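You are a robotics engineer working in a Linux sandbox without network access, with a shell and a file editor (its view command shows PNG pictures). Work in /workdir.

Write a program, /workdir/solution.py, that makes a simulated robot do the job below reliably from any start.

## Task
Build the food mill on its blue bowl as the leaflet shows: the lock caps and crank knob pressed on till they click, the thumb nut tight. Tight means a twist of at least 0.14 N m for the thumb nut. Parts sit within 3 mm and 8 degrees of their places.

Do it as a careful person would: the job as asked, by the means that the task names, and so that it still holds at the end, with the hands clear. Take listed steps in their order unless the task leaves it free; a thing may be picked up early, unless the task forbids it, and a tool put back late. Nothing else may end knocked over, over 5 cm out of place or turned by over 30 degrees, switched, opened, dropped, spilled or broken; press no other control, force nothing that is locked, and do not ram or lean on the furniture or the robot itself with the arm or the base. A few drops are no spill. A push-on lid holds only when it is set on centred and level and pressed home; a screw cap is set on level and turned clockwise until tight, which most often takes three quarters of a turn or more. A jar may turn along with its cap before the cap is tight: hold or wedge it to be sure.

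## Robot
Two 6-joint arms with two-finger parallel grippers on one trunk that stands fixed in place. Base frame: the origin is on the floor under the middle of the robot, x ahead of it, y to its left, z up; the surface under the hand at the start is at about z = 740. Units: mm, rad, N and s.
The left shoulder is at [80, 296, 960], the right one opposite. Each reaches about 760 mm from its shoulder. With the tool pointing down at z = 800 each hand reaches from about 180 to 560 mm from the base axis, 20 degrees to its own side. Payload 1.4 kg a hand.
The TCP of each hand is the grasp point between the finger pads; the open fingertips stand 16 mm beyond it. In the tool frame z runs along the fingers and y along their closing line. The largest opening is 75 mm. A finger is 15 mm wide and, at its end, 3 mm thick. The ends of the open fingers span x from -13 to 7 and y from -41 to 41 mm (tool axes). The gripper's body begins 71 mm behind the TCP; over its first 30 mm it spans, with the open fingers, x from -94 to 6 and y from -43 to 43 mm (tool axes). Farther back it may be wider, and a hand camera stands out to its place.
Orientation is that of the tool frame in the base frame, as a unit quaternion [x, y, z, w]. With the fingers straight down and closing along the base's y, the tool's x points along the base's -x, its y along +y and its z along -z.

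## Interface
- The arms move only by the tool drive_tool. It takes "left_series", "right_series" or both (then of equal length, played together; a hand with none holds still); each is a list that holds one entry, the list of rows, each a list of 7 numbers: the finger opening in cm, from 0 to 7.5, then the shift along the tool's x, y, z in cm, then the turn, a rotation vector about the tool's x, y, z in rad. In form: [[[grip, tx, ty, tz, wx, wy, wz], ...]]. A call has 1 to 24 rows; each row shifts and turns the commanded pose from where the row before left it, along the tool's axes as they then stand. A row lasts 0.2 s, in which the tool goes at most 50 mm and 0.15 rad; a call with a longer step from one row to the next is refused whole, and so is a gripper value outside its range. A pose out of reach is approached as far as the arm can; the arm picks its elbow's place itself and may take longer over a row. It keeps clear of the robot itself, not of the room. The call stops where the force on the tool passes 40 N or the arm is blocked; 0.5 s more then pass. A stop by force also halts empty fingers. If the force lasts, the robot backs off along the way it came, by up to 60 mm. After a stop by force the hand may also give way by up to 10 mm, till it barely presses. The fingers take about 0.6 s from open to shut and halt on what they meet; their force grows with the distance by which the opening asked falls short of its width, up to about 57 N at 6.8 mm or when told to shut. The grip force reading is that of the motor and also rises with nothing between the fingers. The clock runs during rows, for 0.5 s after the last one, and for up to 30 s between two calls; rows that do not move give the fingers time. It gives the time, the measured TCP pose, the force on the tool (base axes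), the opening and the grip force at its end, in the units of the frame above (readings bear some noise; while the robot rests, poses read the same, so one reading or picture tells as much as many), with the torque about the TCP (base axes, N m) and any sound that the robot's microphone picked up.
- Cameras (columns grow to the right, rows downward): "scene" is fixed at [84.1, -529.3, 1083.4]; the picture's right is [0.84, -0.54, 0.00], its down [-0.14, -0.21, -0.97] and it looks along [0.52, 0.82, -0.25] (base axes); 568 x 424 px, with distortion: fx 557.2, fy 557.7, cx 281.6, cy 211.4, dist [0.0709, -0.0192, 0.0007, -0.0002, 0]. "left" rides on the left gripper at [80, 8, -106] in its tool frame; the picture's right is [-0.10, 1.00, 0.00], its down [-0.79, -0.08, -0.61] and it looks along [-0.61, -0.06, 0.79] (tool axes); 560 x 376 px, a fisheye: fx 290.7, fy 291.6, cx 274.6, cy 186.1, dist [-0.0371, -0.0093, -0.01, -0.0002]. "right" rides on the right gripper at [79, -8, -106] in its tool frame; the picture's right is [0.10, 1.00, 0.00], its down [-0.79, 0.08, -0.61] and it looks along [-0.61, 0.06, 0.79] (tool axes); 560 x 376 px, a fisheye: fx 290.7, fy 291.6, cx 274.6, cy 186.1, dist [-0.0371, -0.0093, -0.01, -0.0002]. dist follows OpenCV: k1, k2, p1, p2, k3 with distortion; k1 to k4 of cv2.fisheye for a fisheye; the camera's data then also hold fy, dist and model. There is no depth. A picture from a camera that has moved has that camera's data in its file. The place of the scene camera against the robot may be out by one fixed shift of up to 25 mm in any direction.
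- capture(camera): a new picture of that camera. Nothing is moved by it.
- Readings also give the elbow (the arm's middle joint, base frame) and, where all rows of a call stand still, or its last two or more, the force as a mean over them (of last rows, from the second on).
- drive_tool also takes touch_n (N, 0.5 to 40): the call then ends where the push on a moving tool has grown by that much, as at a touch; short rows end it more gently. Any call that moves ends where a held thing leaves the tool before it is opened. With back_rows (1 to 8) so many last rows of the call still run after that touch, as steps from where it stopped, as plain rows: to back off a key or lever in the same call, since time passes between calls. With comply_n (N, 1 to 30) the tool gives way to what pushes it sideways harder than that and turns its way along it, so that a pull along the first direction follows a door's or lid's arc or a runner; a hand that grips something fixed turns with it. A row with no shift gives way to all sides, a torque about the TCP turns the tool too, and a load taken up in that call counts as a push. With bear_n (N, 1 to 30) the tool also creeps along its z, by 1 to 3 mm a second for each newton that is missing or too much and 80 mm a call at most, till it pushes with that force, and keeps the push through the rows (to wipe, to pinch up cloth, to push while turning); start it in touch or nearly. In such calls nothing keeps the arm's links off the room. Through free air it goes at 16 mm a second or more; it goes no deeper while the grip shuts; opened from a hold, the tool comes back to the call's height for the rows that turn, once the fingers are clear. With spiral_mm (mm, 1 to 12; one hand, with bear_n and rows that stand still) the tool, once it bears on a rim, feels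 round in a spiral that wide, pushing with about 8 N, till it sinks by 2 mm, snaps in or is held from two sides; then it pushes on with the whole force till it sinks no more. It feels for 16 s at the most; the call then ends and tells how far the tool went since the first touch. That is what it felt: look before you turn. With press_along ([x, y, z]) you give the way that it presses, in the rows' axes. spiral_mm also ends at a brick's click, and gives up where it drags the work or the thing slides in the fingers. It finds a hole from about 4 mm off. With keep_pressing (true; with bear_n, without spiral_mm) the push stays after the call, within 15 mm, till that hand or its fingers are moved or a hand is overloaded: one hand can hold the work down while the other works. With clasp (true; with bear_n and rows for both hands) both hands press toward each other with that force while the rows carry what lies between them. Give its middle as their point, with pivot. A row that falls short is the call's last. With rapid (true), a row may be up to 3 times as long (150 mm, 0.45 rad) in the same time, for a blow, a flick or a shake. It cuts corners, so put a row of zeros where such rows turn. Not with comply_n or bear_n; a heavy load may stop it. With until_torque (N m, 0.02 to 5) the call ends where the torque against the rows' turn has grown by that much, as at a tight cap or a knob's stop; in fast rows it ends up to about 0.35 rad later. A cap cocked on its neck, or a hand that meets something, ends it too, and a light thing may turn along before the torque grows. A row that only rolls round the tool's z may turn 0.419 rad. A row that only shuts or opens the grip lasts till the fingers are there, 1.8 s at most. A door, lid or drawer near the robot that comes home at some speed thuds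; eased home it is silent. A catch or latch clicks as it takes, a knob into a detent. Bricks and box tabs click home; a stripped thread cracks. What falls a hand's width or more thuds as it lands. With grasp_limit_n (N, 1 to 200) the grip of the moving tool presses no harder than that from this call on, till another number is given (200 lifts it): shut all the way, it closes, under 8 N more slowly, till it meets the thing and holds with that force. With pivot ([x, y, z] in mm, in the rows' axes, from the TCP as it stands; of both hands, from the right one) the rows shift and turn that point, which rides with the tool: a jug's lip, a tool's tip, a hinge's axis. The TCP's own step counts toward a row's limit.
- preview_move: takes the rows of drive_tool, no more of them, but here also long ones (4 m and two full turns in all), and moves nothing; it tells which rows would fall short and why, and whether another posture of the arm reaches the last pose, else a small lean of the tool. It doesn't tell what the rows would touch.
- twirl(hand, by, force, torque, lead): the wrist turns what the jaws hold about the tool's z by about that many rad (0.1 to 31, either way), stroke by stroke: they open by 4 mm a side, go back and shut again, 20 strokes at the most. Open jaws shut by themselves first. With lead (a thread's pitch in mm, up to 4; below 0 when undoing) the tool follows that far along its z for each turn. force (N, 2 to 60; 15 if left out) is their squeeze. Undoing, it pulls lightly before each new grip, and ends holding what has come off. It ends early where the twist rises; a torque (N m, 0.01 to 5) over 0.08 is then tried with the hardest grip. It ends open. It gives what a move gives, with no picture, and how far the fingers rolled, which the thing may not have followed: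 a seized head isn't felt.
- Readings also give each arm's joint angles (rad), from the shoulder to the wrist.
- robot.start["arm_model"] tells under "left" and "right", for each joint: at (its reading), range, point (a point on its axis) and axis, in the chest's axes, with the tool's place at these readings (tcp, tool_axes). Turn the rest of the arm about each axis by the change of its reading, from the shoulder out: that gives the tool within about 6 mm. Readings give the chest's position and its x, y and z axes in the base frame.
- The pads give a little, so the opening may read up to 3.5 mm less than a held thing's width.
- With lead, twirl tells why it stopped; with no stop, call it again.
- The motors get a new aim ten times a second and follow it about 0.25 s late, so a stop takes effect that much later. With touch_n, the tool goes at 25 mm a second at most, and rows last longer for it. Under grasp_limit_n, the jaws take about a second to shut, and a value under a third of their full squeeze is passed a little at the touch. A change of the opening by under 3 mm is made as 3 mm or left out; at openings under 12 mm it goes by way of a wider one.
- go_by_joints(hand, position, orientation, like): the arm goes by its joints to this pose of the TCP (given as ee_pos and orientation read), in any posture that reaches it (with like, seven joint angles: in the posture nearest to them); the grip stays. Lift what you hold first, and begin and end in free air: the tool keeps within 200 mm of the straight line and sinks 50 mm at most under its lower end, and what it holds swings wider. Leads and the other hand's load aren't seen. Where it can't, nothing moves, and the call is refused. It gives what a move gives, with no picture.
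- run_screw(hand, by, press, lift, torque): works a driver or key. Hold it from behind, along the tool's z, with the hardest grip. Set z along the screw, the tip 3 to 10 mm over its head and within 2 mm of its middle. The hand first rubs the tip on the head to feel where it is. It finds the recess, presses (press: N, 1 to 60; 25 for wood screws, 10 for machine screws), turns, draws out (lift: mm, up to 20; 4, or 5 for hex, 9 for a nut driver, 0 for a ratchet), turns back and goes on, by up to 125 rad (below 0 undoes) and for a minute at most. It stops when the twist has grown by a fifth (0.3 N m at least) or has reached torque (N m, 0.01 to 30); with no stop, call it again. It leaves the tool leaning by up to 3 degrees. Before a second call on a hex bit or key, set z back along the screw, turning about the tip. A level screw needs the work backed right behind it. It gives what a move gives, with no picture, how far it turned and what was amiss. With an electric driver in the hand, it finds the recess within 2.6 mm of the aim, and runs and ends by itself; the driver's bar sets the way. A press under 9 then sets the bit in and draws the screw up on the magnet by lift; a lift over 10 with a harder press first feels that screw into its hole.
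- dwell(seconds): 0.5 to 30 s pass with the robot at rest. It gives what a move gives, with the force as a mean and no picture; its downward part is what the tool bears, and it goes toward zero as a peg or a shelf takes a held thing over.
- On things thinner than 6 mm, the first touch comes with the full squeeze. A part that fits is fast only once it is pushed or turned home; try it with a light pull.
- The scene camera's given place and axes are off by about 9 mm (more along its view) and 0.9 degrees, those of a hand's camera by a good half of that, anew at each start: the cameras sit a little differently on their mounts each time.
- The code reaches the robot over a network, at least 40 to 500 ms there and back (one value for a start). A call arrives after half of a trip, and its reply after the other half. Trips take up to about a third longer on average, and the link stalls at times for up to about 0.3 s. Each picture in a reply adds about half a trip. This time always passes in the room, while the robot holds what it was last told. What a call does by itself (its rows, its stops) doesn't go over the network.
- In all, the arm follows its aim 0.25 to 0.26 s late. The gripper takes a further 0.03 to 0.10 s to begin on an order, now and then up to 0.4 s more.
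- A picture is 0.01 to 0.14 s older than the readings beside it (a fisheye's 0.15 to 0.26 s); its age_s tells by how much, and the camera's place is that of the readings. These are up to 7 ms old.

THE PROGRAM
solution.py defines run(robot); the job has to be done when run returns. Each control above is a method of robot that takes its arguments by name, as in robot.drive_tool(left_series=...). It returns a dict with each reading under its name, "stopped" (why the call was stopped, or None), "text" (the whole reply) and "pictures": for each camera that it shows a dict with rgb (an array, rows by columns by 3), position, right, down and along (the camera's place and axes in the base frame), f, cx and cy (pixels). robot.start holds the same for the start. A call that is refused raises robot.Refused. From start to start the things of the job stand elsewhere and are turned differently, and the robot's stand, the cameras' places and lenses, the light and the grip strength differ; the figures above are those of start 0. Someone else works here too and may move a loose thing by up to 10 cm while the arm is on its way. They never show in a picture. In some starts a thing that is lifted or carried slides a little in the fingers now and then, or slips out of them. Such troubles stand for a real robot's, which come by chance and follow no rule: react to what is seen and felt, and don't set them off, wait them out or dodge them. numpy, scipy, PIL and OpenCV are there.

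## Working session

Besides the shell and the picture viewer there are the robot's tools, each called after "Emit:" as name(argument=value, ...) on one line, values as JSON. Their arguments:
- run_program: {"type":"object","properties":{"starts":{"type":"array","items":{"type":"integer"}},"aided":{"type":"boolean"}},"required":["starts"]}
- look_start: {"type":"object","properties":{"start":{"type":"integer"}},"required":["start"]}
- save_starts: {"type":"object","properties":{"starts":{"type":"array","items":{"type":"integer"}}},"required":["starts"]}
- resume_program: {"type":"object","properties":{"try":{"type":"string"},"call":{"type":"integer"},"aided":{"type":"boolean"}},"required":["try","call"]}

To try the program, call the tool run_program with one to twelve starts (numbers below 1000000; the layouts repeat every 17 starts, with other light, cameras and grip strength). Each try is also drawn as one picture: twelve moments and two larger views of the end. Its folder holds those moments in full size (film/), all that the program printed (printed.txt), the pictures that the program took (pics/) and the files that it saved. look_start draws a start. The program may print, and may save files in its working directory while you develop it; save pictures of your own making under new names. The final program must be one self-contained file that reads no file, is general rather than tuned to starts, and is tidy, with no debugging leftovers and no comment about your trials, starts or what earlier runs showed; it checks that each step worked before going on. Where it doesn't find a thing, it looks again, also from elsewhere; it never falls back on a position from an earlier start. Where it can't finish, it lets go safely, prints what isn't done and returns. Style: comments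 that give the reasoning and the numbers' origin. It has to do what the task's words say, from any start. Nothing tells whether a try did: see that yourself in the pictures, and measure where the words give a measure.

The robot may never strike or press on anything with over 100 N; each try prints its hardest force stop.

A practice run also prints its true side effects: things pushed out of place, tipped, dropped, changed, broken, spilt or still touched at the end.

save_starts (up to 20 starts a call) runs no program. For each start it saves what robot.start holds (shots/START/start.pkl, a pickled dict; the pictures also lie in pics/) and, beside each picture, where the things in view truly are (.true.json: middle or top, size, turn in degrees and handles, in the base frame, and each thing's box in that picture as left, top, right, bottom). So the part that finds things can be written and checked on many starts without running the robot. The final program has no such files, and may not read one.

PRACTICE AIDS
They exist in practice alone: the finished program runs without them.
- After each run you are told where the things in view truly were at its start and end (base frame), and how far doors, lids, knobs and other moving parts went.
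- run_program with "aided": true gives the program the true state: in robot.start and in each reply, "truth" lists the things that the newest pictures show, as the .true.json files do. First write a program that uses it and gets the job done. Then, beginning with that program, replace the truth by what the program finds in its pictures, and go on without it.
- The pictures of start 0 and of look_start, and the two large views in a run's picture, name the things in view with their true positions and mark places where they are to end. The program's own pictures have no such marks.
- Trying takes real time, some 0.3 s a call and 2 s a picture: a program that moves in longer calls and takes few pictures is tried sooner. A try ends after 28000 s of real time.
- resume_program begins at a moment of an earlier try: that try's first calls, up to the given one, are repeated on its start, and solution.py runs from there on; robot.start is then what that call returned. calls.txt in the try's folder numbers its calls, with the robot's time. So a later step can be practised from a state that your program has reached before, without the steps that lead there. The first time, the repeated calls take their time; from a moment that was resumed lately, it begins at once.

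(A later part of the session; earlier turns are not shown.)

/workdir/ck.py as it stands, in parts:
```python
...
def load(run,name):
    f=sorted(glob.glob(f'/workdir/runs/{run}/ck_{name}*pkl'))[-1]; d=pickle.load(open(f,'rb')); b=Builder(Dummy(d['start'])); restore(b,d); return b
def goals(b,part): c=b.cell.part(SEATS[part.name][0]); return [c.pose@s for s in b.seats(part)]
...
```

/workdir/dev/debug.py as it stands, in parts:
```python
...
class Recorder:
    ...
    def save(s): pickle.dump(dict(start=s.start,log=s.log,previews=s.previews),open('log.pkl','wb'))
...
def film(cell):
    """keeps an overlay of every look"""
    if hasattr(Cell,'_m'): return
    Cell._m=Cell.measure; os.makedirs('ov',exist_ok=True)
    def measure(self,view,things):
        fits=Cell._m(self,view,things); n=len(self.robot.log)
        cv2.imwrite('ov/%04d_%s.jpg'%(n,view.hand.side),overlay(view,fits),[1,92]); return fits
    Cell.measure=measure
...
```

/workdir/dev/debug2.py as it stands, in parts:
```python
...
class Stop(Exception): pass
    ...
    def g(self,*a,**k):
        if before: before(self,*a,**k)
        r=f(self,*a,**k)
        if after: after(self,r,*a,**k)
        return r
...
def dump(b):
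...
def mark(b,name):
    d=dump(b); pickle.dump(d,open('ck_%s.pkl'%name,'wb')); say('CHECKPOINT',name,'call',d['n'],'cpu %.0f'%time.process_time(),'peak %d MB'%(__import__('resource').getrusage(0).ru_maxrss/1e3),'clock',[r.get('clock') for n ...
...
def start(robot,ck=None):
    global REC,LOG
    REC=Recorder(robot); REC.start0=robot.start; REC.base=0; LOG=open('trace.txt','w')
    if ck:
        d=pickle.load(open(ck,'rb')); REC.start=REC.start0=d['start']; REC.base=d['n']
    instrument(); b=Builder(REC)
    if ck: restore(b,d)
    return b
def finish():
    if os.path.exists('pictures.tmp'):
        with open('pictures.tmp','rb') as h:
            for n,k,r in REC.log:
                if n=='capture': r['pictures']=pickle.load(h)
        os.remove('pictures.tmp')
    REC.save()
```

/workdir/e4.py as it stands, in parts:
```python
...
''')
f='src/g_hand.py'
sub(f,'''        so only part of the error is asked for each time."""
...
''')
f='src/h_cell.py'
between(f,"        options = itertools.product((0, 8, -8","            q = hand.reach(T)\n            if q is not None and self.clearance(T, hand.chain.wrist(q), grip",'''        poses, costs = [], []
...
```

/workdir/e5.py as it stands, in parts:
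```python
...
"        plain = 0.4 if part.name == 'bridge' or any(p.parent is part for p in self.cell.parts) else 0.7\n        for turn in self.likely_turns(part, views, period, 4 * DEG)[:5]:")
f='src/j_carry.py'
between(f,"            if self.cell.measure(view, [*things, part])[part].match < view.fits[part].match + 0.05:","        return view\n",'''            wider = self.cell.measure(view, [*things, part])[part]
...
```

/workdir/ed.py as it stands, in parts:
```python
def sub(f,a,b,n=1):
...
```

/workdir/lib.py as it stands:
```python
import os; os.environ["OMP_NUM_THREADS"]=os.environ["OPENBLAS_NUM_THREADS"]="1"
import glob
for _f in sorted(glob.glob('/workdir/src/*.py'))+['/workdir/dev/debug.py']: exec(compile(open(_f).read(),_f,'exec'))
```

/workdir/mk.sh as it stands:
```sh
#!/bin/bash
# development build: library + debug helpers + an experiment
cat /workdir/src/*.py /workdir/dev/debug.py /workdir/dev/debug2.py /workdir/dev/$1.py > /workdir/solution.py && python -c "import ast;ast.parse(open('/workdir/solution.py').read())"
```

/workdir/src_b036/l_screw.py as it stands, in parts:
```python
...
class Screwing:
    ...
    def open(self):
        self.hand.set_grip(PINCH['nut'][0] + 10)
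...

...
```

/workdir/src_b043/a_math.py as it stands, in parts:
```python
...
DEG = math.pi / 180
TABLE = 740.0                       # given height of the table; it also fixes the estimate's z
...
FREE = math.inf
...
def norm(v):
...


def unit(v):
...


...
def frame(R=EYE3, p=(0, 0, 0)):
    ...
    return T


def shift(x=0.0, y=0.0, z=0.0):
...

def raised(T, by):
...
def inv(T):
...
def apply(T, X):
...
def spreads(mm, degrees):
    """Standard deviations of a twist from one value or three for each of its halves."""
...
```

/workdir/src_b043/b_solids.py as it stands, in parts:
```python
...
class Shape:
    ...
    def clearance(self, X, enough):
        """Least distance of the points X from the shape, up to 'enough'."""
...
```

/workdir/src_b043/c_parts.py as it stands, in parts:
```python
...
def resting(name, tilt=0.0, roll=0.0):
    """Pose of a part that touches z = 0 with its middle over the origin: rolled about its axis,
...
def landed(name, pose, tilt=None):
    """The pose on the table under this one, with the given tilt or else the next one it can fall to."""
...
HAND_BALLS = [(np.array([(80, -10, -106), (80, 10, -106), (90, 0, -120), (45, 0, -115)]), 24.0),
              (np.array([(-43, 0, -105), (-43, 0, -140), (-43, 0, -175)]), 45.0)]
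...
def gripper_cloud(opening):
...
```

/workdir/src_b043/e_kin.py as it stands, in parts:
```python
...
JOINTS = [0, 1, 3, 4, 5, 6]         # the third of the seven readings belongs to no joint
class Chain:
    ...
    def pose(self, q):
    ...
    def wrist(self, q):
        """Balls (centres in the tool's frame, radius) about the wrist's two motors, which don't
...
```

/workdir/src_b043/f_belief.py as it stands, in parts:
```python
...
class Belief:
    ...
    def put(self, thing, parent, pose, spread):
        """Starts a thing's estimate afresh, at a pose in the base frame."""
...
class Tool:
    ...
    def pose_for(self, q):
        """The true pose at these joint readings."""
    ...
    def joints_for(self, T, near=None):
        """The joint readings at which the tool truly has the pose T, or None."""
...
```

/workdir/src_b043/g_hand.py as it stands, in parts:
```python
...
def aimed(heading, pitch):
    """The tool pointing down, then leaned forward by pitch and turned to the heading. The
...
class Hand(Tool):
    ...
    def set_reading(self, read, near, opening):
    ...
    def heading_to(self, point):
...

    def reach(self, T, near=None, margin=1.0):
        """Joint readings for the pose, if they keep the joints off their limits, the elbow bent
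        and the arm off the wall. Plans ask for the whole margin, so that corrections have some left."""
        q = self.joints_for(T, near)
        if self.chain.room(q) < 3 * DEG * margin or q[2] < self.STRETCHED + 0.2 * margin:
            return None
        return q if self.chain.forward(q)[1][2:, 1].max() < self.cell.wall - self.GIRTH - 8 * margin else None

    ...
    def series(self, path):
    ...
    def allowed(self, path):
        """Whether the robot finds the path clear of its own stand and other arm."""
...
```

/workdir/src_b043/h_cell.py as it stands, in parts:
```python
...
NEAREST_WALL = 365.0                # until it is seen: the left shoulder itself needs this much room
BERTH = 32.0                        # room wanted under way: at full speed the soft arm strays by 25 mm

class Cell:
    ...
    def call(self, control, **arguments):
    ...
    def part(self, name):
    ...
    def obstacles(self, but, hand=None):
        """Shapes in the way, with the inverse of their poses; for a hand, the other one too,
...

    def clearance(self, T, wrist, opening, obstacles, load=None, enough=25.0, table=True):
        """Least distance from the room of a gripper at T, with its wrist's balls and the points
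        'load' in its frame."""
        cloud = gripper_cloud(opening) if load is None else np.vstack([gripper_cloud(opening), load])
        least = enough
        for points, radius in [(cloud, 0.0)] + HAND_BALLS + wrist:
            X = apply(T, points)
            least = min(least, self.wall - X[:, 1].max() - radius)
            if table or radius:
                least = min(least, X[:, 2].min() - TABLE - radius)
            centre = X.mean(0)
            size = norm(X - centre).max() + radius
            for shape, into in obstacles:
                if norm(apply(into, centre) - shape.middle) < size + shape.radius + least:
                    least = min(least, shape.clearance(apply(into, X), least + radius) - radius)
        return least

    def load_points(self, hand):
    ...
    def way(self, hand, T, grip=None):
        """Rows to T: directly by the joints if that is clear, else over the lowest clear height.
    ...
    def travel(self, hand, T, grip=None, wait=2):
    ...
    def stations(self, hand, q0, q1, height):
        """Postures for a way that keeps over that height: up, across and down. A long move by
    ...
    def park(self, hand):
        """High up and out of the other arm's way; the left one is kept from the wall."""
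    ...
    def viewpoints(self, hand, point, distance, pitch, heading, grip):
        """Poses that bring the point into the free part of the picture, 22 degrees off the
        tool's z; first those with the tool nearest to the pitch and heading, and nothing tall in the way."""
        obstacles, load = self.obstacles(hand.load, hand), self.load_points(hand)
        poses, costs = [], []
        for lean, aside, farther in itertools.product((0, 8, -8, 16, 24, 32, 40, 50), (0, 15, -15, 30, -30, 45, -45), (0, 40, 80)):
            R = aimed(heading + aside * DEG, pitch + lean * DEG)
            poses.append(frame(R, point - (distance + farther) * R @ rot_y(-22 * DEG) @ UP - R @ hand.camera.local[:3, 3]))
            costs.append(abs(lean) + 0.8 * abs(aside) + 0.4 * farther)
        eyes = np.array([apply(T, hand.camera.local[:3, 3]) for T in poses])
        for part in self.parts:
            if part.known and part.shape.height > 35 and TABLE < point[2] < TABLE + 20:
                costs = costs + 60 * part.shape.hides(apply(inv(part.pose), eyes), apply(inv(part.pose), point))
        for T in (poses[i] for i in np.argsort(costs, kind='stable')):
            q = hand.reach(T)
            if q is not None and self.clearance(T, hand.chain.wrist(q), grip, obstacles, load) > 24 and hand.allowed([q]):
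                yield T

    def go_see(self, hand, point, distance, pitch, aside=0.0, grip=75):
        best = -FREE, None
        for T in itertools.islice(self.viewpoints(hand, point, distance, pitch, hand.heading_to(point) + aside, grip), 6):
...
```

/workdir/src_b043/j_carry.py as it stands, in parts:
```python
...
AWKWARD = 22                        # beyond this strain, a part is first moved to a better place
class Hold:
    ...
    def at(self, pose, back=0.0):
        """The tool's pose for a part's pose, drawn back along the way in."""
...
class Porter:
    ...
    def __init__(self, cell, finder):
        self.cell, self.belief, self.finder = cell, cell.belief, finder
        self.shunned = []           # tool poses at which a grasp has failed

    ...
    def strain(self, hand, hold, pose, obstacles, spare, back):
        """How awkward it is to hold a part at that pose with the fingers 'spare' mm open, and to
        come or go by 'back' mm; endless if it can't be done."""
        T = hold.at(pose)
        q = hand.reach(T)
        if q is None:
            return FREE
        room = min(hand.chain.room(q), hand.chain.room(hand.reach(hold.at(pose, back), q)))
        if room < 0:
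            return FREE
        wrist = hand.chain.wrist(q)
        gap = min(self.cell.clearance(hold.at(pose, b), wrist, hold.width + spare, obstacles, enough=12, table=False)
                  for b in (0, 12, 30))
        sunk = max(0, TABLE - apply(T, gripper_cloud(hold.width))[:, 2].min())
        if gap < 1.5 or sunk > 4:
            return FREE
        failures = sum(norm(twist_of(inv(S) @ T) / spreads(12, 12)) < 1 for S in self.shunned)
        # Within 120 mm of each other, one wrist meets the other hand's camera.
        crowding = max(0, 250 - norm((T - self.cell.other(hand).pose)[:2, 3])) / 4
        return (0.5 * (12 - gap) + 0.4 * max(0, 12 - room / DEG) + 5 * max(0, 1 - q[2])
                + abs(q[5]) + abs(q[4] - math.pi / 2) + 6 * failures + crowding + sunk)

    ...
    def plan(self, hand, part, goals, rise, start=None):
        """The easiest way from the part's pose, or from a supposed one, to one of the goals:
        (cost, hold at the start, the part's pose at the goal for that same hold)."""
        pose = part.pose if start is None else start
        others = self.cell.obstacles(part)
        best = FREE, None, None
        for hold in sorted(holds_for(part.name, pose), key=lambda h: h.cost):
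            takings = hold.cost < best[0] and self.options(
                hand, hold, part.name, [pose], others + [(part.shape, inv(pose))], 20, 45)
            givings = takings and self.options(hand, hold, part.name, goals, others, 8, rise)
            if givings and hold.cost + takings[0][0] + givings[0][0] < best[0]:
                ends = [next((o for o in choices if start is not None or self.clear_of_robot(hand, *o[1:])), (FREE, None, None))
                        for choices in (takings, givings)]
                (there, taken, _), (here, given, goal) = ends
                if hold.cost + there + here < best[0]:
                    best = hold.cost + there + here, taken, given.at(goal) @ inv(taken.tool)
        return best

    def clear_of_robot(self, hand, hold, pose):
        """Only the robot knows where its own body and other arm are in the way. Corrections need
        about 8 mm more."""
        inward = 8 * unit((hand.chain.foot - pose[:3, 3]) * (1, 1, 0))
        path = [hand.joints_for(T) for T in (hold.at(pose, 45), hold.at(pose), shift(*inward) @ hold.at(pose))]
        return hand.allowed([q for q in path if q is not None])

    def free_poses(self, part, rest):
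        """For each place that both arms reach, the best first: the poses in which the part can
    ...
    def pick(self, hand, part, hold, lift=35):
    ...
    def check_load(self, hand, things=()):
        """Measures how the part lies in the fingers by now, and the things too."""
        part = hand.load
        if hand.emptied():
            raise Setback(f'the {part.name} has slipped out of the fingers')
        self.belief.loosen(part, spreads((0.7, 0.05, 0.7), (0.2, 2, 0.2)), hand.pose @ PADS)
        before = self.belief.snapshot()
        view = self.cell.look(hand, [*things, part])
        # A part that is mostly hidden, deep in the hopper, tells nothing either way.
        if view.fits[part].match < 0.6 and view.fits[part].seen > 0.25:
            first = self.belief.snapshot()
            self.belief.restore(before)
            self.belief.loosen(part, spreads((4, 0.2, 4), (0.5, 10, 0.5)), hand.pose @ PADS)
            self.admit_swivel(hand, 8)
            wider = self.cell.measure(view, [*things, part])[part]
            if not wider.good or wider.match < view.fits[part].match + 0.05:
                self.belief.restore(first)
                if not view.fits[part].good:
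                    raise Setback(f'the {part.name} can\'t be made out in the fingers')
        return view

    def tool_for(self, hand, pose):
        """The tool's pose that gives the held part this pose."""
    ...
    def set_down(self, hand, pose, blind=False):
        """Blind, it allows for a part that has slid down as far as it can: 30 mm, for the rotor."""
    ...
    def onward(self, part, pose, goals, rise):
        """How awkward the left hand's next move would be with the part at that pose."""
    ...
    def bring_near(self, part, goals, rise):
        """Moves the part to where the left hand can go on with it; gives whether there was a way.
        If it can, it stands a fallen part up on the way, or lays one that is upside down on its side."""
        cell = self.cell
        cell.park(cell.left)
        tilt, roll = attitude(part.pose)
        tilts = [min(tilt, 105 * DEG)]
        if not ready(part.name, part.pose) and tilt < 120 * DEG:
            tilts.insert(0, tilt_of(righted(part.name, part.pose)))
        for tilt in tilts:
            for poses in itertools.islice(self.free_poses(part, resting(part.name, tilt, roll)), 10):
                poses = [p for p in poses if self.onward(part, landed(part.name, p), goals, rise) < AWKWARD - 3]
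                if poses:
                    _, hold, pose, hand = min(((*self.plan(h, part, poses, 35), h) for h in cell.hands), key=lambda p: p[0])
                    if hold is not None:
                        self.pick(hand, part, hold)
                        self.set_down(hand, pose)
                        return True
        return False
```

```bash
cd /workdir; cat src/e_kin.py; ls runs/044_start111/ runs/044_start111/film
```

```text
# ----------------------------------------------------------------------------------------------
# The arm's kinematics, and a model of how its true pose differs from its readings.
# ----------------------------------------------------------------------------------------------

JOINTS = [0, 1, 3, 4, 5, 6]         # the third of the seven readings belongs to no joint


class Chain:
    """One arm. Its errors are 6 joint offsets, 4 bendings under weight, 3 link lengths and the
    shift (3) and tilt (2) of its foot. Their spreads are set to cover the 2 to 6 degrees and
    few millimetres that the robot's description gives."""

    SPREAD = np.array([0.9 * DEG] + [2.2 * DEG] * 5 + [0.15 * DEG, 0.2 * DEG, 0.5 * DEG, 1.0 * DEG]
                      + [1.5] * 3 + [20.0] * 3 + [0.5 * DEG, 0.8 * DEG])
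    MASS = [1.3, 1.0, 0.4, 0.4, 0.7]        # rough kg of the links; only their ratio matters

    def __init__(self, model, chest):
        self.zero = np.array(model['at'])[JOINTS]
        self.limits = np.array(model['range'])[JOINTS]
        self.points = np.array(model['point'])[JOINTS] + chest
        self.axes = unit(np.array(model['axis'])[JOINTS])
        u, _, vt = np.linalg.svd(np.array(model['tool_axes']).T)
        self.tool = frame(u @ vt, np.array(model['tcp']) + chest)
        self.foot = self.points[0]

    def forward(self, q):
        """The tool's pose, and a point on each joint's axis with the axis."""
        R, t = EYE3, np.zeros(3)
        points, axes = np.empty((6, 3)), np.empty((6, 3))
        for i in range(6):
            points[i], axes[i] = R @ self.points[i] + t, R @ self.axes[i]
            R = R @ rot(self.axes[i] * (q[i] - self.zero[i]))
            t = points[i] - R @ self.points[i]
        return frame(R, t) @ self.tool, points, axes

    def pose(self, q):
        return self.forward(q)[0]

    def wrist(self, q):
        """Balls (centres in the tool's frame, radius) about the wrist's two motors, which don't
        roll with the tool. The second one stands out sideways."""
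        T, points, axes = self.forward(q)
        drum = points[4] + 22 * axes[4] * np.sign(axes[4] @ (points[4] - points[5]))
        return [(apply(inv(T), [drum]), 37.0), (apply(inv(T), [points[3]]), 48.0)]

    def solve(self, T, q):
        """Joint angles near q that give the pose T, or None if it is out of reach."""
        q = np.array(q, float)
        lever = 200.0               # weighs a turn against a shift
        for _ in range(30):
            now, points, axes = self.forward(q)
            miss = np.concatenate([T[:3, 3] - now[:3, 3], lever * turn_of(T[:3, :3] @ now[:3, :3].T)])
            if miss @ miss < 1e-4:
                return q
            J = np.vstack([cross(axes.T, (now[:3, 3] - points).T), lever * axes.T])
            step = np.linalg.solve(J.T @ J + 4 * np.eye(6), J.T @ miss)
            q += step * min(1.0, 0.5 / np.abs(step).max())
        return None

    def guess(self, T):
        """A posture with the elbow up that points at T, for 'solve' to start from."""
        heading = math.atan2(T[1, 3] - self.foot[1], T[0, 3] - self.foot[0])
        local = rot_z(-heading) @ T[:3, :3]
        pitch = math.atan2(local[0, 2], -local[2, 2])
        roll = yaw_of(rot_y(pitch) @ local @ np.diag([-1.0, 1.0, -1.0]))
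        return np.array([-heading, 0.8, 1.2, float(np.clip(1.1 - pitch, -1.2, 1.4)), math.pi / 2, roll])

    def room(self, q):
        """Least distance of the joints from their limits."""
        return -1.0 if q is None else np.minimum(q - self.limits[:, 0], self.limits[:, 1] - q).min()

    def correction(self, q, errors):
        """The motion that takes the tool as read to the tool as it is, and how that varies
        with the errors (as twists in the base frame)."""
        read, points, axes = self.forward(q)
        weights = [(points[1] + points[2]) / 2, (points[2] + points[3]) / 2, points[4], points[5],
                   apply(read, (-40, 0, -100))]
        load = np.array([sum(axes[i] @ cross(weights[k] - points[i], -9.81e-3 * self.MASS[k] * UP)
                             for k in range(i - 1, 5)) for i in range(1, 5)])
        bent = q + errors[:6]
        bent[1:5] += errors[6:10] * load
        true, points, axes = self.forward(bent)
        links = unit(points[2:5] - points[1:4])
        true[:3, 3] += errors[10:13] @ links
        foot = shift(*(self.foot + errors[13:16])) @ frame(rot((*errors[16:], 0))) @ shift(*-self.foot)
        J = np.zeros((6, 18))
        J[:3, :6], J[3:, :6] = cross(points.T, axes.T), axes.T
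        J[:, 6:10] = J[:, 1:5] * load
        J[:3, 10:13] = links.T
        J[:, 13:] = adjoint(shift(*self.foot))[:, :5]
        return foot @ true @ inv(read), J

    def prior(self):
        """Covariance of the errors. The fingertips are off by millimetres though the angles are
        off by degrees, so the errors cancel, to about 4 mm, in the middle of the arm's range."""
        T = frame(aimed(0, 0), (500, self.foot[1], 900))
        J = self.correction(self.solve(T, self.guess(T)), np.zeros(18))[1]
        G = (adjoint(shift(*-T[:3, 3])) @ J)[:3]
        return np.linalg.inv(np.diag(self.SPREAD ** -2) + G.T @ G / 4.0 ** 2)


runs/044_start111/:
calls.txt
ck_10_725.pkl
ck_10_748.pkl
ck_10_781.pkl
ck_10_813.pkl
ck_1_22.pkl
ck_2_78.pkl
ck_3_158.pkl
ck_4_207.pkl
ck_5_298.pkl
ck_6_370.pkl
ck_7_456.pkl
ck_8_544.pkl
ck_9_618.pkl
ck_9_641.pkl
ck_end.pkl
film
film.png
log.pkl
ov
pics
printed.txt
solution.py
trace.txt

runs/044_start111/film:
00_0s.png
01_36s.png
02_94s.png
03_133s.png
04_221s.png
05_310s.png
06_480s.png
07_658s.png
08_812s.png
09_949s.png
10_1168s.png
11_1310s.png
```

```bash
cd /workdir; python - <<'E'
from PIL import Image
im=Image.open('runs/044_start111/film.png'); print(im.size)
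im=Image.open('runs/044_start111/film/10_1168s.png'); print(im.size)
E
grep -rn "body\|trunk" runs/04[0-4]*/trace.txt | grep -v 044_start111 | cut -c1-200 | head; python - <<'E'
import pickle,collections,re
c=collections.Counter()
for s in (111,112,117,109):
    P=pickle.load(open(f'runs/044_start{s}/log.pkl','rb'))['previews']
    for t in P: c[re.sub(r'[-\d.]+','N',t)[:260]]+=1
for k,v in c.most_common(12): print(v,k)
E
```

```text
(1280, 1000)
(640, 400)
1261 every row is in reach
21 left hand would fall short: row N, N (row N: the arm would meet the robot's body; short by N mm and N rad; no clear posture reaches the last pose from here; it does with the tool turned by [N, N, N] rad about the base axes)
8 left hand would fall short: row N (row N: the arm would meet the robot's body; short by N mm and N rad; no clear posture reaches the last pose from here; it does with the tool turned by [N, N, N] rad about the base axes)
5 left hand would fall short: row N, N, N (row N: the arm would meet the robot's body; short by N mm and N rad; no clear posture reaches the last pose from here; it does with the tool turned by [N, N, N] rad about the base axes)
3 left hand would fall short: row N, N (row N: the arm would meet the robot's body; short by N mm and N rad; another posture of the arm reaches the last pose)
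2 left hand would fall short: row N, N, N, N (row N: the arm would meet the robot's body; short by N mm and N rad; another posture of the arm reaches the last pose)
1 right hand would fall short: row N, N, N (row N: the arm would meet the other arm; short by N mm and N rad; no clear posture reaches the last pose from here; it does with the tool turned by [N, N, N] rad about the base axes)
1 right hand would fall short: row N, N (row N: the arm would meet the other arm; short by N mm and N rad; another posture of the arm reaches the last pose)
```

View /workdir/runs/044_start111/film.png

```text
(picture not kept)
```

```bash
cd /workdir; cat > dev/x23.py <<'E'
def run(robot):
    b=start(robot); c=b.cell; c.wall=900
    c.park(c.left); c.park(c.right)
    for h,ys in ((c.right,(-80,0,-200)),(c.left,(80,200))):
      for y in ys:
        for pitch,aside in ((0,0),(25,0),(-20,0),(10,60),(10,-40)):
          out=[]
          for z in (760,800,840,880,920):
            def ok(x):
                P=np.array([x,y,z],float); q=h.reach(frame(aimed(h.heading_to(P)+aside*DEG,pitch*DEG),P),margin=0)
                if q is None: return None,None
                q0=h.reach(frame(aimed(h.heading_to(P)+aside*DEG,pitch*DEG),P+(60,0,0)),margin=0)
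                t=c.call('preview_move',**h.series([q] if q0 is None else [q0,q]))['text']
                return ('every row' in t) or 'body' not in t,q
            lo,hi=120,380
            if ok(hi)[0] is False: out.append('>'); continue
            why=None
            while hi-lo>2:
                m=(lo+hi)/2; r,q=ok(m)
                if r: hi,qq=m,q
                else: lo,why=m,r
            if why is None: out.append('%d:reach'%z); continue
            T=h.chain.pose(qq); cam=apply(T,(79,0,-106))
            out.append('%d:%.0f cam(%.0f %.0f)'%(z,hi,cam[0],cam[2])); ROWS.append((h.side,qq))
          print(h.side[0],y,pitch,aside,*out)
    pickle.dump(ROWS,open('rows.pkl','wb')); mark(b,'end'); finish()
ROWS=[]
E
./mk.sh x23
```

```text
(no output)
```

Emit:
run_program(starts=[111], aided=true)

```text
start 111: the program ran to its end; ended at 267 s after 990 calls; force stops 0; side effects: none; picture: runs/045_start111/film.png
truly, at the start (base frame, mm): mill bowl middle [490.0, 76.0, 771.0], turned -91.0 degrees; mill hopper middle [518.0, 280.0, 786.0], turned -79.0 degrees; sieve disc middle [587.0, -210.0, 754.0], turned 17.0 degrees; mill rotor middle [350.0, -18.0, 790.0], turned 109.0 degrees; rotor spring middle [518.0, -112.0, 750.0], turned 147.0 degrees; spring collar middle [265.0, 171.0, 745.0], turned 112.0 degrees; mill bridge middle [334.0, -214.0, 745.0], turned 8.0 degrees; mill crank middle [355.0, 346.0, 753.0], turned -139.0 degrees; lock cap middle [338.0, 244.0, 748.0], turned 1.0 degrees; lock cap middle [394.0, -130.0, 748.0], turned -56.0 degrees; thumb nut middle [239.0, -22.0, 751.0], turned 36.0 degrees; crank knob middle [296.0, 93.0, 751.0], turned -89.0 degrees; annatto tin middle [373.0, -343.0, 764.0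], turned -91.0 degrees; red tin lid middle [288.0, -341.0, 746.0], turned -91.0 degrees; thyme tin middle [372.0, -423.0, 764.0], turned -91.0 degrees; orange tin lid middle [287.0, -421.0, 746.0], turned -91.0 degrees
truly, at the end (base frame, mm): mill bowl middle [490.0, 76.0, 771.0], turned -91.0 degrees; mill hopper middle [518.0, 280.0, 786.0], turned -79.0 degrees; sieve disc middle [587.0, -210.0, 754.0], turned 17.0 degrees; mill rotor middle [350.0, -18.0, 790.0], turned 109.0 degrees; rotor spring middle [518.0, -112.0, 750.0], turned 147.0 degrees; spring collar middle [265.0, 171.0, 745.0], turned 112.0 degrees; mill bridge middle [334.0, -214.0, 745.0], turned 8.0 degrees; mill crank middle [355.0, 346.0, 753.0], turned -139.0 degrees; lock cap middle [338.0, 244.0, 748.0], turned 1.0 degrees; lock cap middle [394.0, -130.0, 748.0], turned -56.0 degrees; thumb nut middle [239.0, -22.0, 751.0], turned 36.0 degrees; crank knob middle [296.0, 93.0, 751.0], turned -89.0 degrees; thyme tin middle [372.0, -423.0, 764.0], turned -91.0 degrees; orange tin lid middle [287.0, -421.0, 746.0], turned -91.0 degrees; annatto tin middle [373.0, -343.0, 764.0], turned -91.0 degrees; red tin lid middle [288.0, -341.0, 746.0], turned -91.0 degrees
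r -80 0 0 760:216 cam(171 866) 800:216 cam(171 906) 840:204 cam(161 946) 880:reach 920:reach
r -80 25 0 760:258 cam(180 823) 800:242 cam(168 863) 840:210 cam(145 903) 880:reach 920:reach
r -80 -20 0 760:207 cam(186 887) 800:207 cam(186 927) 840:202 cam(182 967) 880:reach 920:reach
r -80 10 60 760:reach 800:reach 840:reach 880:reach 920:reach
r -80 10 -40 760:278 cam(183 851) 800:197 cam(106 891) 840:188 cam(98 931) 880:reach 920:reach
r 0 0 0 760:221 cam(183 866) 800:221 cam(183 906) 840:206 cam(172 946) 880:reach 920:reach
r 0 25 0 760:234 cam(175 823) 800:232 cam(174 863) 840:212 cam(160 903) 880:reach 920:reach
r 0 -20 0 760:212 cam(195 887) 800:212 cam(195 927) 840:204 cam(188 967) 880:reach 920:reach
r 0 10 60 760:reach 800:reach 840:reach 880:reach 920:reach
r 0 10 -40 760:274 cam(181 851) 800:203 cam(116 891) 840:192 cam(106 931) 880:reach 920:reach
r -200 0 0 760:203 cam(138 866) 800:203 cam(138 906) 840:195 cam(132 946) 880:185 cam(123 986) 920:145 cam(94 1026)
r -200 25 0 760:295 cam(188 823) 800:277 cam(172 863) 840:226 cam(126 903) 880:247 cam(144 943) 920:235 cam(134 983)
r -200 -20 0 760:191 cam(161 887) 800:194 cam(164 927) 840:196 cam(166 967) 880:reach 920:reach
r -200 10 60 760:reach 800:reach 840:reach 880:reach 920:reach
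r -200 10 -40 760:274 cam(182 851) 800:185 cam(89 891) 840:172 cam(76 931) 880:143 cam(49 971) 920:122 cam(31 1011)
l 80 0 0 760:216 cam(171 866) 800:216 cam(171 906) 840:205 cam(162 946) 880:reach 920:reach
l 80 25 0 760:257 cam(180 823) 800:242 cam(168 863) 840:211 cam(146 903) 880:reach 920:reach
l 80 -20 0 760:206 cam(186 887) 800:206 cam(186 927) 840:202 cam(182 967) 880:reach 920:reach
l 80 10 60 760:274 cam(182 851) 800:180 cam(84 891) 840:173 cam(77 931) 880:reach 920:reach
l 80 10 -40 760:228 cam(232 851) 800:224 cam(230 891) 840:209 cam(219 931) 880:reach 920:reach
l 200 0 0 760:202 cam(138 866) 800:202 cam(138 906) 840:194 cam(131 946) 880:184 cam(123 986) 920:146 cam(95 1026)
l 200 25 0 760:294 cam(187 823) 800:276 cam(171 863) 840:225 cam(125 903) 880:246 cam(144 943) 920:234 cam(133 983)
l 200 -20 0 760:190 cam(160 887) 800:193 cam(163 927) 840:195 cam(165 967) 880:reach 920:reach
l 200 10 60 760:264 cam(185 851) 800:200 cam(113 891) 840:187 cam(98 931) 880:137 cam(42 971) 920:131 cam(36 1011)
l 200 10 -40 760:226 cam(195 851) 800:226 cam(195 891) 840:210 cam(183 931) 880:135 cam(140 971) 920:reach
```

```bash
cd /workdir; cat > t95.py <<'E'
from ck import *
b=load('045_start111','end'); c=b.cell
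rows=pickle.load(open('runs/045_start111/rows.pkl','rb'))
def parts(h,q,opening=75):
    T=h.chain.pose(q)
    return [('grip',apply(T,gripper_cloud(opening)),0)]+[(n,apply(T,p),r) for n,(p,r) in zip(('cam','motor','drum','wrist'),HAND_BALLS+h.chain.wrist(q))]
def gap(h,q,X0,Z0):
    best=(FREE,'')
    for n,X,r in parts(h,q):
        d=np.column_stack([X[:,0]-X0,X[:,2]-Z0]); dist=norm(np.maximum(d,0))+np.minimum(d.max(1),0)-r
        best=min(best,(dist.min(),n))
    return best
for X0,Z0 in ((150,840),(160,845),(165,850),(170,850)):
    print(X0,Z0,' '.join('%.0f%s'%(g[0],g[1][0]) for g in (gap(getattr(c,s),q,X0,Z0) for s,q in rows)))
    print('   hit',[gap(c.right,np.array(q)[JOINTS],X0,Z0) for q in ([0.974, 0.241, 0.0, 2.028, 0.927, 1.426, -0.194],[0.956, 0.234, 0.0, 2.03, 0.904, 1.426, -0.237],[1.038, 0.279, 0.0, 1.929, 1.07, 1.573, 0.051])])
for n,X,r in parts(c.right,np.array([0.974, 0.241, 0.0, 2.028, 0.927, 1.426, -0.194])[JOINTS]): print(n,X[X[:,0].argmin()],X[X[:,2].argmin()],r)
L=pickle.load(open('runs/044_start111/log.pkl','rb'))['log']
print(np.array(L[772][1]['right_series'][0]))
print(c.right.chain.points, c.right.chain.limits)
E
python t95.py; python - <<'E'
from PIL import Image
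import numpy as np
im=Image.open('/workdir/start0/pics/000_scene.png').convert('RGB'); a=(255*(np.array(im)/255)**.5).astype('uint8'); Image.fromarray(a).resize((1136,848),Image.LANCZOS).save('/workdir/v/a.png')
E
```

```text
150 840 5c 16g 15g -4c 0c 19g 12g 14g 12g 6c 16g 17g 11c 16g 15g -8c 3c 19g 12g 15g 13g 5c 16g 17g 2c 15g 14g 24g 64g -1c 4c 38c 78c 91g 8g 11g 13g 5c 20g 14g 23g 63g 5c 16g 16g -5c 0c 20g 11g 14g 13g 6c 15g 14g 11g 16g 16g 2c 14g 13g 24g 64g -2c 3c 38c 78c 90g 7g 10g 12g 6c 13g 15g 23g 63g 11g 16g 17g 23g
   hit [(np.float64(18.012937199489503), 'grip'), (np.float64(18.97131552741819), 'grip'), (np.float64(27.57782180563056), 'grip')]
160 845 -3c 5g 4g -14c -7c 8g 2g 4g 2g -4c 5g 6g 1c 6g 4g -18c -6c 8g 2g 4g 3g -5c 5g 6g -3c 4g 4g 19g 59g -11c -6c 30g 70g 80g -2g 1g 3g -5c 9g 3g 18g 58g -3c 5g 6g -15c -7c 9g 1g 3g 3g -5c 5g 4g 1g 5g 5g -3c 3g 3g 19g 59g -12c -6c 29g 69g 80g -3g -0g 2g -5c 3g 4g 18g 58g 1g 5g 6g 18g
   hit [(np.float64(12.696429173668662), 'grip'), (np.float64(12.37928734850425), 'grip'), (np.float64(22.362576652222515), 'grip')]
165 850 -8c -0g -1g -19c -12c 2g -3g -1g -3g -11c -1g 0g -6c 0g -1g -23c -12c 2g -3g -1g -2g -11c -1g 0g -8c -1g -1g 14g 54g -16c -12c 23g 63g 73g -7g -4g -2g -11c 3g -2g 13g 53g -8c 0g 0g -20c -12c 2g -4g -2g -2g -11c -1g -2g -4g -1g -1g -8c -2g -2g 14g 54g -17c -12c 22g 62g 72g -8g -5g -3g -11c -2g -2g 13g 53g -4g -2g 0g 13g
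   hit [(np.float64(7.696429173668662), 'grip'), (np.float64(7.379287348504249), 'grip'), (np.float64(17.362576652222515), 'grip')]
170 850 -9g -5g -5g -24c -12c -2g -8g -6g -8g -13c -4g -3g -8g -4g -5g -28c -12c -2g -8g -6g -7g -16c -4g -4g -8g -6g -6g 14g 54g -21c -12c 19g 58g 70g -12g -9g -7g -16c -2g -6g 13g 53g -8g -5g -4g -25c -12c -1g -9g -6g -7g -16c -5g -6g -9g -4g -5g -9g -5g -7g 14g 54g -22c -12c 18g 58g 69g -13g -10g -8g -16c -7g -6g 13g 53g -9g -4g -3g 13g
   hit [(np.float64(7.696429173668662), 'grip'), (np.float64(7.379287348504249), 'grip'), (np.float64(17.362576652222515), 'grip')]
grip [137.57 -64.74 933.1 ] [225.6  -91.61 845.9 ] 0
cam [ 164.64 -155.12  976.26] [ 182.78 -162.98  973.22] 24.0
motor [221.98 -45.99 970.6 ] [221.98 -45.99 970.6 ] 45.0
drum [ 266.09    3.5  1027.82] [ 266.09    3.5  1027.82] 37.0
wrist [ 233.8   -44.04 1105.1 ] [ 233.8   -44.04 1105.1 ] 48.0
[[ 7.5  -1.12 -0.64  1.56 -0.03 -0.05 -0.09]
 [ 7.5  -1.09 -0.48  1.18 -0.03 -0.07 -0.09]
 [ 7.5  -0.97 -0.64  1.11 -0.02 -0.07 -0.09]
 [ 7.5  -0.64 -0.57  0.79 -0.01 -0.06 -0.07]
 [ 7.5  -0.56 -0.63  0.73 -0.01 -0.06 -0.07]
 [ 7.5  -0.47 -0.65  0.65 -0.   -0.05 -0.07]
 [ 7.5  -0.37 -0.62  0.55  0.   -0.05 -0.06]
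 [ 7.5  -0.06 -0.11  0.09  0.   -0.01 -0.01]
 [ 7.5   0.    0.    0.    0.    0.    0.  ]
 [ 7.5   0.    0.    0.    0.    0.    0.  ]]
[[  60.  -299.8  919.3]
 [  79.  -293.6  960.2]
 [ 147.4 -271.6 1214.2]
 [ 387.4 -194.2 1214.2]
 [ 425.5 -181.9 1140.4]
 [ 388.  -193.7 1104.9]] [[-2.58  3.02]
 [-1.54  2.06]
 [ 0.03  3.05]
 [-1.54  1.54]
 [ 0.03  3.11]
 [-2.06  2.06]]
```

View /workdir/v/a.png

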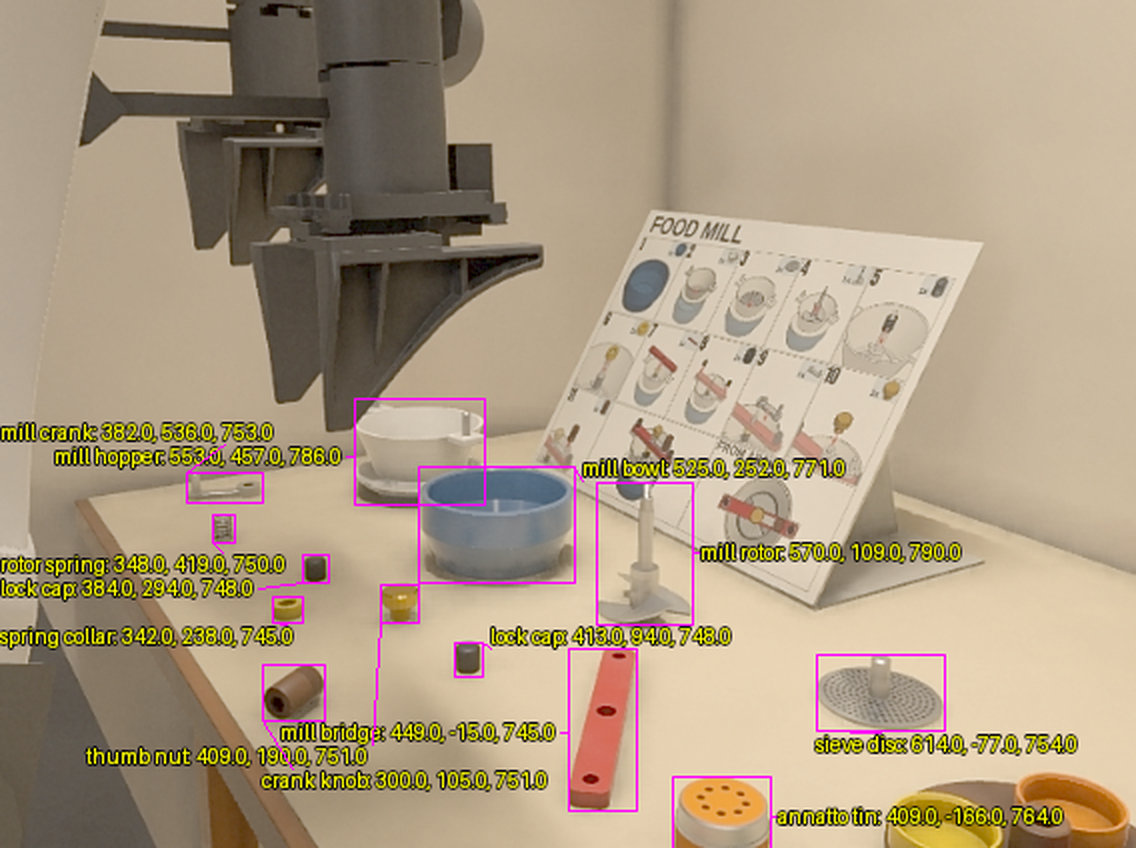

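```bash
cd /workdir; cat > t96.py <<'E'
from ck import *
np.set_printoptions(precision=1,suppress=True,linewidth=200)
b=load('044_start106','2_102'); c=b.cell; P=b.porter; part=c.part('disc'); h=c.right
for hh,pt in ((c.left,(330,290,930)),):
    q=hh.reach(frame(aimed(hh.heading_to(pt),10*DEG),pt)); hh.set_reading(hh.chain.pose(q),q,75); hh.aim=q
gs=goals(b,part)
for poses in itertools.islice(P.free_poses(part,resting('disc')),10):
    poses=[p for p in poses if P.onward(part,landed('disc',p),gs,90)<AWKWARD-3]
    if poses:
        r=[(*P.plan(x,part,poses,35),x) for x in c.hands]; print(poses[0][:3,3],[x[0] for x in r])
        _,hold,pose,hand=min(r,key=lambda p:p[0])
        if hold is not None: break
T=raised(hold.at(part.pose),35); q=h.reach(T); h.set_reading(h.chain.pose(q),q,11); h.aim=q
b.belief.put(part,h,T@inv(hold.tool),spreads(1,1)); h.load=part
G=P.tool_for(h,raised(pose,30)); print('from',T[:3,3],'to',G[:3,3],q/DEG,h.reach(G)/DEG)
obs=c.obstacles(part,h); load=c.load_points(h)
names=[p.name for p in c.parts if p.known and p is not part]+['clutter']*len(c.clutter)+['other']*9
for height in (0,*range(790,1001,30)):
    st=c.stations(h,q,h.reach(G),height); out=[]
    for a,z in zip(st,st[1:]):
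        for t in (.25,.5,.75,1):
            qq=a+(z-a)*t; Pq=h.pose_for(qq); g=[c.clearance(Pq,h.chain.wrist(qq),11,[o],load,60.) for o in obs]
            out.append((min(g),names[int(np.argmin(g))],Pq[:3,3]))
    print(height,min(out,key=lambda o:o[0]),[h.pose_for(s)[:3,3] for s in st])
print(c.way(h,G)[0])
E
python t96.py
```

```text
Traceback (most recent call last):
  File "/workdir/t96.py", line 13, in <module>
    T=raised(hold.at(part.pose),35); q=h.reach(T); h.set_reading(h.chain.pose(q),q,11); h.aim=q
             ^^^^
NameError: name 'hold' is not defined. Did you mean: 'Hold'?
```

```bash
cd /workdir; sed -i 's/for hh,pt in ((c.left,(330,290,930)),):/for hh,pt in ((c.left,(330,290,930)),(c.right,(310,-410,930))):/' t96.py; python t96.py
```

```text
[400. 200. 740.] [inf, np.float64(36.92405381758469)]
from [ 631.  -108.9  802.7] to [396.9 194.5 797.9] [20.2 61.5 55.8 25.9 93.5  0.4] [57.  62.3 54.9 26.  88.5 -6.2]
0 (np.float64(-2.2904526724934122), 'rotor', array([592.2, -19.6, 801.6])) [array([ 631. , -108.9,  802.7]), array([539.2,  62.1, 800.5]), array([396.9, 194.5, 797.9])]
790 (np.float64(-2.2904526724934122), 'rotor', array([592.2, -19.6, 801.6])) [array([ 631. , -108.9,  802.7]), array([539.2,  62.1, 800.5]), array([396.9, 194.5, 797.9])]
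820 (np.float64(-10.657536850657177), 'other', array([396.9, 194.5, 820. ])) [array([ 631. , -108.9,  802.7]), array([ 631. , -108.9,  820. ]), array([539.2,  62.1, 820.2]), array([396.9, 194.5, 820. ]), array([396.9, 194.5, 797.9])]
850 (np.float64(-12.775156053828542), 'other', array([397.4, 195.3, 823.8])) [array([ 631. , -108.9,  802.7]), array([ 631. , -108.9,  850. ]), array([539.2,  62.1, 850.2]), array([396.9, 194.5, 850. ]), array([396.9, 194.5, 797.9])]
880 (np.float64(-6.642957696268748), 'other', array([394.1, 190.5, 818.9])) [array([ 631. , -108.9,  802.7]), array([ 607.3, -116.8,  880. ]), array([519.2,  47. , 880.2]), array([382.8, 173.9, 880. ]), array([396.9, 194.5, 797.9])]
910 (np.float64(-10.292332935569), 'other', array([394.7, 191.5, 826.3])) [array([ 631. , -108.9,  802.7]), array([ 607.3, -116.8,  910. ]), array([519.2,  47. , 910.2]), array([382.8, 173.9, 910. ]), array([396.9, 194.5, 797.9])]
940 (np.float64(-11.753634894309243), 'other', array([398.7, 197.3, 904.9])) [array([ 631. , -108.9,  802.7]), array([ 631. , -108.9,  940. ]), array([539.1,  62.1, 940.2]), array([396.9, 194.5, 940. ]), array([396.9, 194.5, 797.9])]
970 (np.float64(-8.278310962162664), 'other', array([399.7, 198.7, 927.3])) [array([ 631. , -108.9,  802.7]), array([ 631. , -108.9,  970. ]), array([539.1,  62.1, 970.2]), array([396.9, 194.5, 970. ]), array([396.9, 194.5, 797.9])]
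1000 (np.float64(-2.2644305262339444), 'other', array([388.6, 182.5, 903.9])) [array([ 631. , -108.9,  802.7]), array([ 583.6, -124.8, 1000. ]), array([ 499.2,   32. , 1000.2]), array([ 368.7,  153.2, 1000. ]), array([396.9, 194.5, 797.9])]
0.1003682991615954
```

```bash
cd /workdir; cat > t97.py <<'E'
from ck import *
np.set_printoptions(precision=1,suppress=True,linewidth=200)
b=load('044_start106','2_102'); c=b.cell; P=b.porter; part=c.part('disc'); h=c.right
for hh,pt in ((c.left,(330,290,930)),(c.right,(310,-410,930))):
    q=hh.reach(frame(aimed(hh.heading_to(pt),10*DEG),pt)); hh.set_reading(hh.chain.pose(q),q,75); hh.aim=q
gs=goals(b,part); print('wall',c.wall,'front',c.front)
for poses in itertools.islice(P.free_poses(part,resting('disc')),40):
    t=time.time(); o=P.onward(part,landed('disc',poses[0]),gs,90)
    print(poses[0][:2,3],'%.1f'%o,['%.1f'%P.plan(x,part,poses,35)[0] for x in c.hands],'%.1f s'%(time.time()-t))
E
python t97.py
```

```text
wall 530.0 front 337.5
[400. 200.] 3.9 ['inf', '36.9'] 2.5 s
[400. 180.] 4.0 ['inf', '32.7'] 2.5 s
[400. 120.] 3.9 ['inf', '19.2'] 2.6 s
[400. 160.] 4.0 ['inf', '28.3'] 2.6 s
[400. 220.] 3.9 ['inf', '41.5'] 2.6 s
[400. 140.] 4.0 ['inf', '23.8'] 2.5 s
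[600.  60.] inf ['inf', '5.6'] 1.8 s
[600.  80.] 7.1 ['inf', '9.3'] 1.9 s
[400. 240.] 3.9 ['inf', '45.5'] 2.4 s
[ 600. -140.] inf ['inf', '3.3'] 1.2 s
[580.  80.] 7.0 ['inf', '4.8'] 1.8 s
[420. 180.] 4.0 ['inf', '30.3'] 2.4 s
[420. 200.] 3.9 ['inf', '34.5'] 2.4 s
[580.  60.] 7.0 ['inf', '4.3'] 1.8 s
[440. 240.] 4.4 ['inf', '39.7'] 2.4 s
[440. 200.] 6.7 ['inf', '32.9'] 2.3 s
[560.  80.] 4.1 ['inf', '4.2'] 1.9 s
[420. 220.] 3.9 ['inf', '38.2'] 2.4 s
[440. 220.] 5.0 ['inf', '37.1'] 2.3 s
[ 600. -120.] inf ['inf', '3.3'] 1.2 s
[600. -80.] inf ['inf', '3.4'] 1.2 s
[420. 240.] 4.0 ['inf', '41.7'] 2.3 s
[600.  40.] inf ['inf', '5.1'] 1.6 s
[460. 240.] 7.3 ['inf', '38.6'] 2.3 s
[460. 200.] inf ['inf', '32.9'] 2.1 s
[ 580. -140.] inf ['inf', '3.3'] 1.2 s
[600. 100.] inf ['inf', 'inf'] 1.6 s
[ 580. -120.] inf ['inf', '3.4'] 1.1 s
[560. 100.] inf ['inf', '4.9'] 1.7 s
[460. 220.] 10.2 ['inf', '37.2'] 2.1 s
[580. 100.] inf ['inf', '5.3'] 1.7 s
[600. -60.] inf ['inf', '3.5'] 1.2 s
[ 600. -100.] inf ['inf', '3.4'] 1.2 s
[580. -80.] inf ['inf', '3.5'] 1.2 s
[ 540. -140.] inf ['inf', '3.3'] 1.2 s
[ 560. -140.] inf ['inf', '3.3'] 1.2 s
[ 580. -100.] inf ['inf', '3.4'] 1.2 s
[ 560. -120.] inf ['inf', '3.4'] 1.2 s
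```

```bash
cd /workdir; python - <<'E'
from ed import *
sub('src/j_carry.py','''        for tilt in tilts:
            for poses in itertools.islice(self.free_poses(part, resting(part.name, tilt, roll)), 10):
                poses = [p for p in poses if self.onward(part, landed(part.name, p), goals, rise) < AWKWARD - 3]
                if poses:
                    _, hold, pose, hand = min(((*self.plan(h, part, poses, 35), h) for h in cell.hands), key=lambda p: p[0])
                    if hold is not None:
                        self.pick(hand, part, hold)
                        self.set_down(hand, pose)
                        return True
        return False
''','''        for tilt in tilts:
            plans = [(FREE, None, None, None)]
            for poses in itertools.islice(self.free_poses(part, resting(part.name, tilt, roll)), 12):
                poses = [p for p in poses if self.onward(part, landed(part.name, p), goals, rise) < AWKWARD - 3]
                plans += [(*self.plan(hand, part, poses, 35), hand) for hand in cell.hands if poses]
                if min(plan[0] for plan in plans) < AWKWARD / 2:
                    break
            _, hold, pose, hand = min(plans, key=lambda plan: plan[0])
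            if hold is not None:
                self.pick(hand, part, hold)
                self.set_down(hand, pose)
                return True
        return False
''')
sub('src/j_carry.py','''        part = hand.load
        self.cell.travel(hand, self.tool_for(hand, raised(pose, 60 if blind else 30)))
''','''        part = hand.load
        self.shunned.append(self.tool_for(hand, pose))
        self.cell.travel(hand, self.tool_for(hand, raised(pose, 60 if blind else 30)))
        self.shunned.pop()
''')
sub('src/j_carry.py',"# tool poses at which a grasp has failed","# tool poses that proved hard to get to or to grasp at")
sub('src/j_carry.py','''        others = self.cell.obstacles(part)
        best = FREE, None, None''','''        others = self.cell.obstacles(part, hand)
        best = FREE, None, None''')
sub('src/j_carry.py','''        """Only the robot knows where its own body and other arm are in the way. Corrections need
        about 8 mm more."""
        inward = 8 * unit((hand.chain.foot - pose[:3, 3]) * (1, 1, 0))
        path = [hand.joints_for(T) for T in (hold.at(pose, 45), hold.at(pose), shift(*inward) @ hold.at(pose))]
        return hand.allowed([q for q in path if q is not None])
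''','''        """Only the robot knows exactly where its own body and other arm are in the way. Corrections
        need about 8 mm more."""
        path = [hand.joints_for(T) for T in (hold.at(pose, 45), hold.at(pose), hand.drawn_in(hold.at(pose), 8))]
        return hand.allowed([q for q in path if q is not None])
''')
sub('src/g_hand.py','''    def reach(self, T, near=None, margin=1.0):''','''    def drawn_in(self, T, mm):
        """The pose shifted toward the arm's foot."""
        return shift(*mm * unit((self.chain.foot - T[:3, 3]) * (1, 1, 0))) @ T

    def reach(self, T, near=None, margin=1.0):''')
sub('src/h_cell.py','''            q = hand.reach(T)
            if q is not None and self.clearance(T, hand.chain.wrist(q), grip, obstacles, load) > 24 and hand.allowed([q]):
                yield T
''','''            q = hand.reach(T)
            if q is not None and self.clearance(T, hand.chain.wrist(q), grip, obstacles, load) > 24:
                # The arm overshoots, so it must be clear of itself a little farther in too.
                if hand.allowed([q, hand.joints_for(hand.drawn_in(T, 20), q)]):
                    yield T
''')
sub('src/h_cell.py','''BERTH = 32.0 ''','''STAND = (160.0, 850.0)              # the front and top of the robot's own stand, by preview_move
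BERTH = 32.0 ''')
sub('src/h_cell.py','''    def clearance(self, T, wrist, opening, obstacles, load=None, enough=25.0, table=True):
        """Least distance from the room of a gripper at T, with its wrist's balls and the points
        'load' in its frame."""''','''    def clearance(self, T, wrist, opening, obstacles, load=None, enough=25.0, passing=True):
        """Least distance from the room of a gripper at T, with its wrist's balls and the points
        'load' in its frame. Unless it is only passing, it may come close to the table and the stand."""''')
sub('src/h_cell.py','''            if table or radius:
                least = min(least, X[:, 2].min() - TABLE - radius)
''','''            if passing or radius:
                least = min(least, X[:, 2].min() - TABLE - radius)
            if passing:
                least = min(least, norm(np.maximum(X[:, ::2] - STAND, 0)).min() - radius)
''')
sub('src/j_carry.py','enough=12, table=False','enough=12, passing=False')
E
grep -n "def joints_for" -A22 src/f_belief.py; grep -n "clearance(" src/*.py
```

```text
201:    def joints_for(self, T, near=None):
202-        """The joint readings at which the tool truly has the pose T, or None."""
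203-        q = self.chain.solve(T, self.chain.guess(T) if near is None else near)
204-        for _ in range(3):
205-            if q is not None:
206-                q = self.chain.solve(inv(self.correction(q)[0]) @ T @ inv(pose_of(self.errors[18:24])), q)
207-        return q
208-
209-
src/b_solids.py:167:    def clearance(self, X, enough):
src/h_cell.py:148:    def clearance(self, T, wrist, opening, obstacles, load=None, enough=25.0, passing=True):
src/h_cell.py:164:                    least = min(least, shape.clearance(apply(into, X), least + radius) - radius)
src/h_cell.py:182:            return P[:3, 3], self.clearance(P, hand.chain.wrist(q), opening, obstacles, load, 60.0)
src/h_cell.py:230:            T[1, 3] -= BERTH - self.clearance(T, hand.chain.wrist(q), 75, [], self.load_points(hand), BERTH, False)
src/h_cell.py:266:            if q is not None and self.clearance(T, hand.chain.wrist(q), grip, obstacles, load) > 24:
src/i_find.py:72:    def clearance(self, X, enough):
src/j_carry.py:116:        gap = min(self.cell.clearance(hold.at(pose, b), wrist, hold.width + spare, obstacles, enough=12, passing=False)
src/j_carry.py:173:            return min(shape.clearance(apply(into, X), 90) for shape, into in others)
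```

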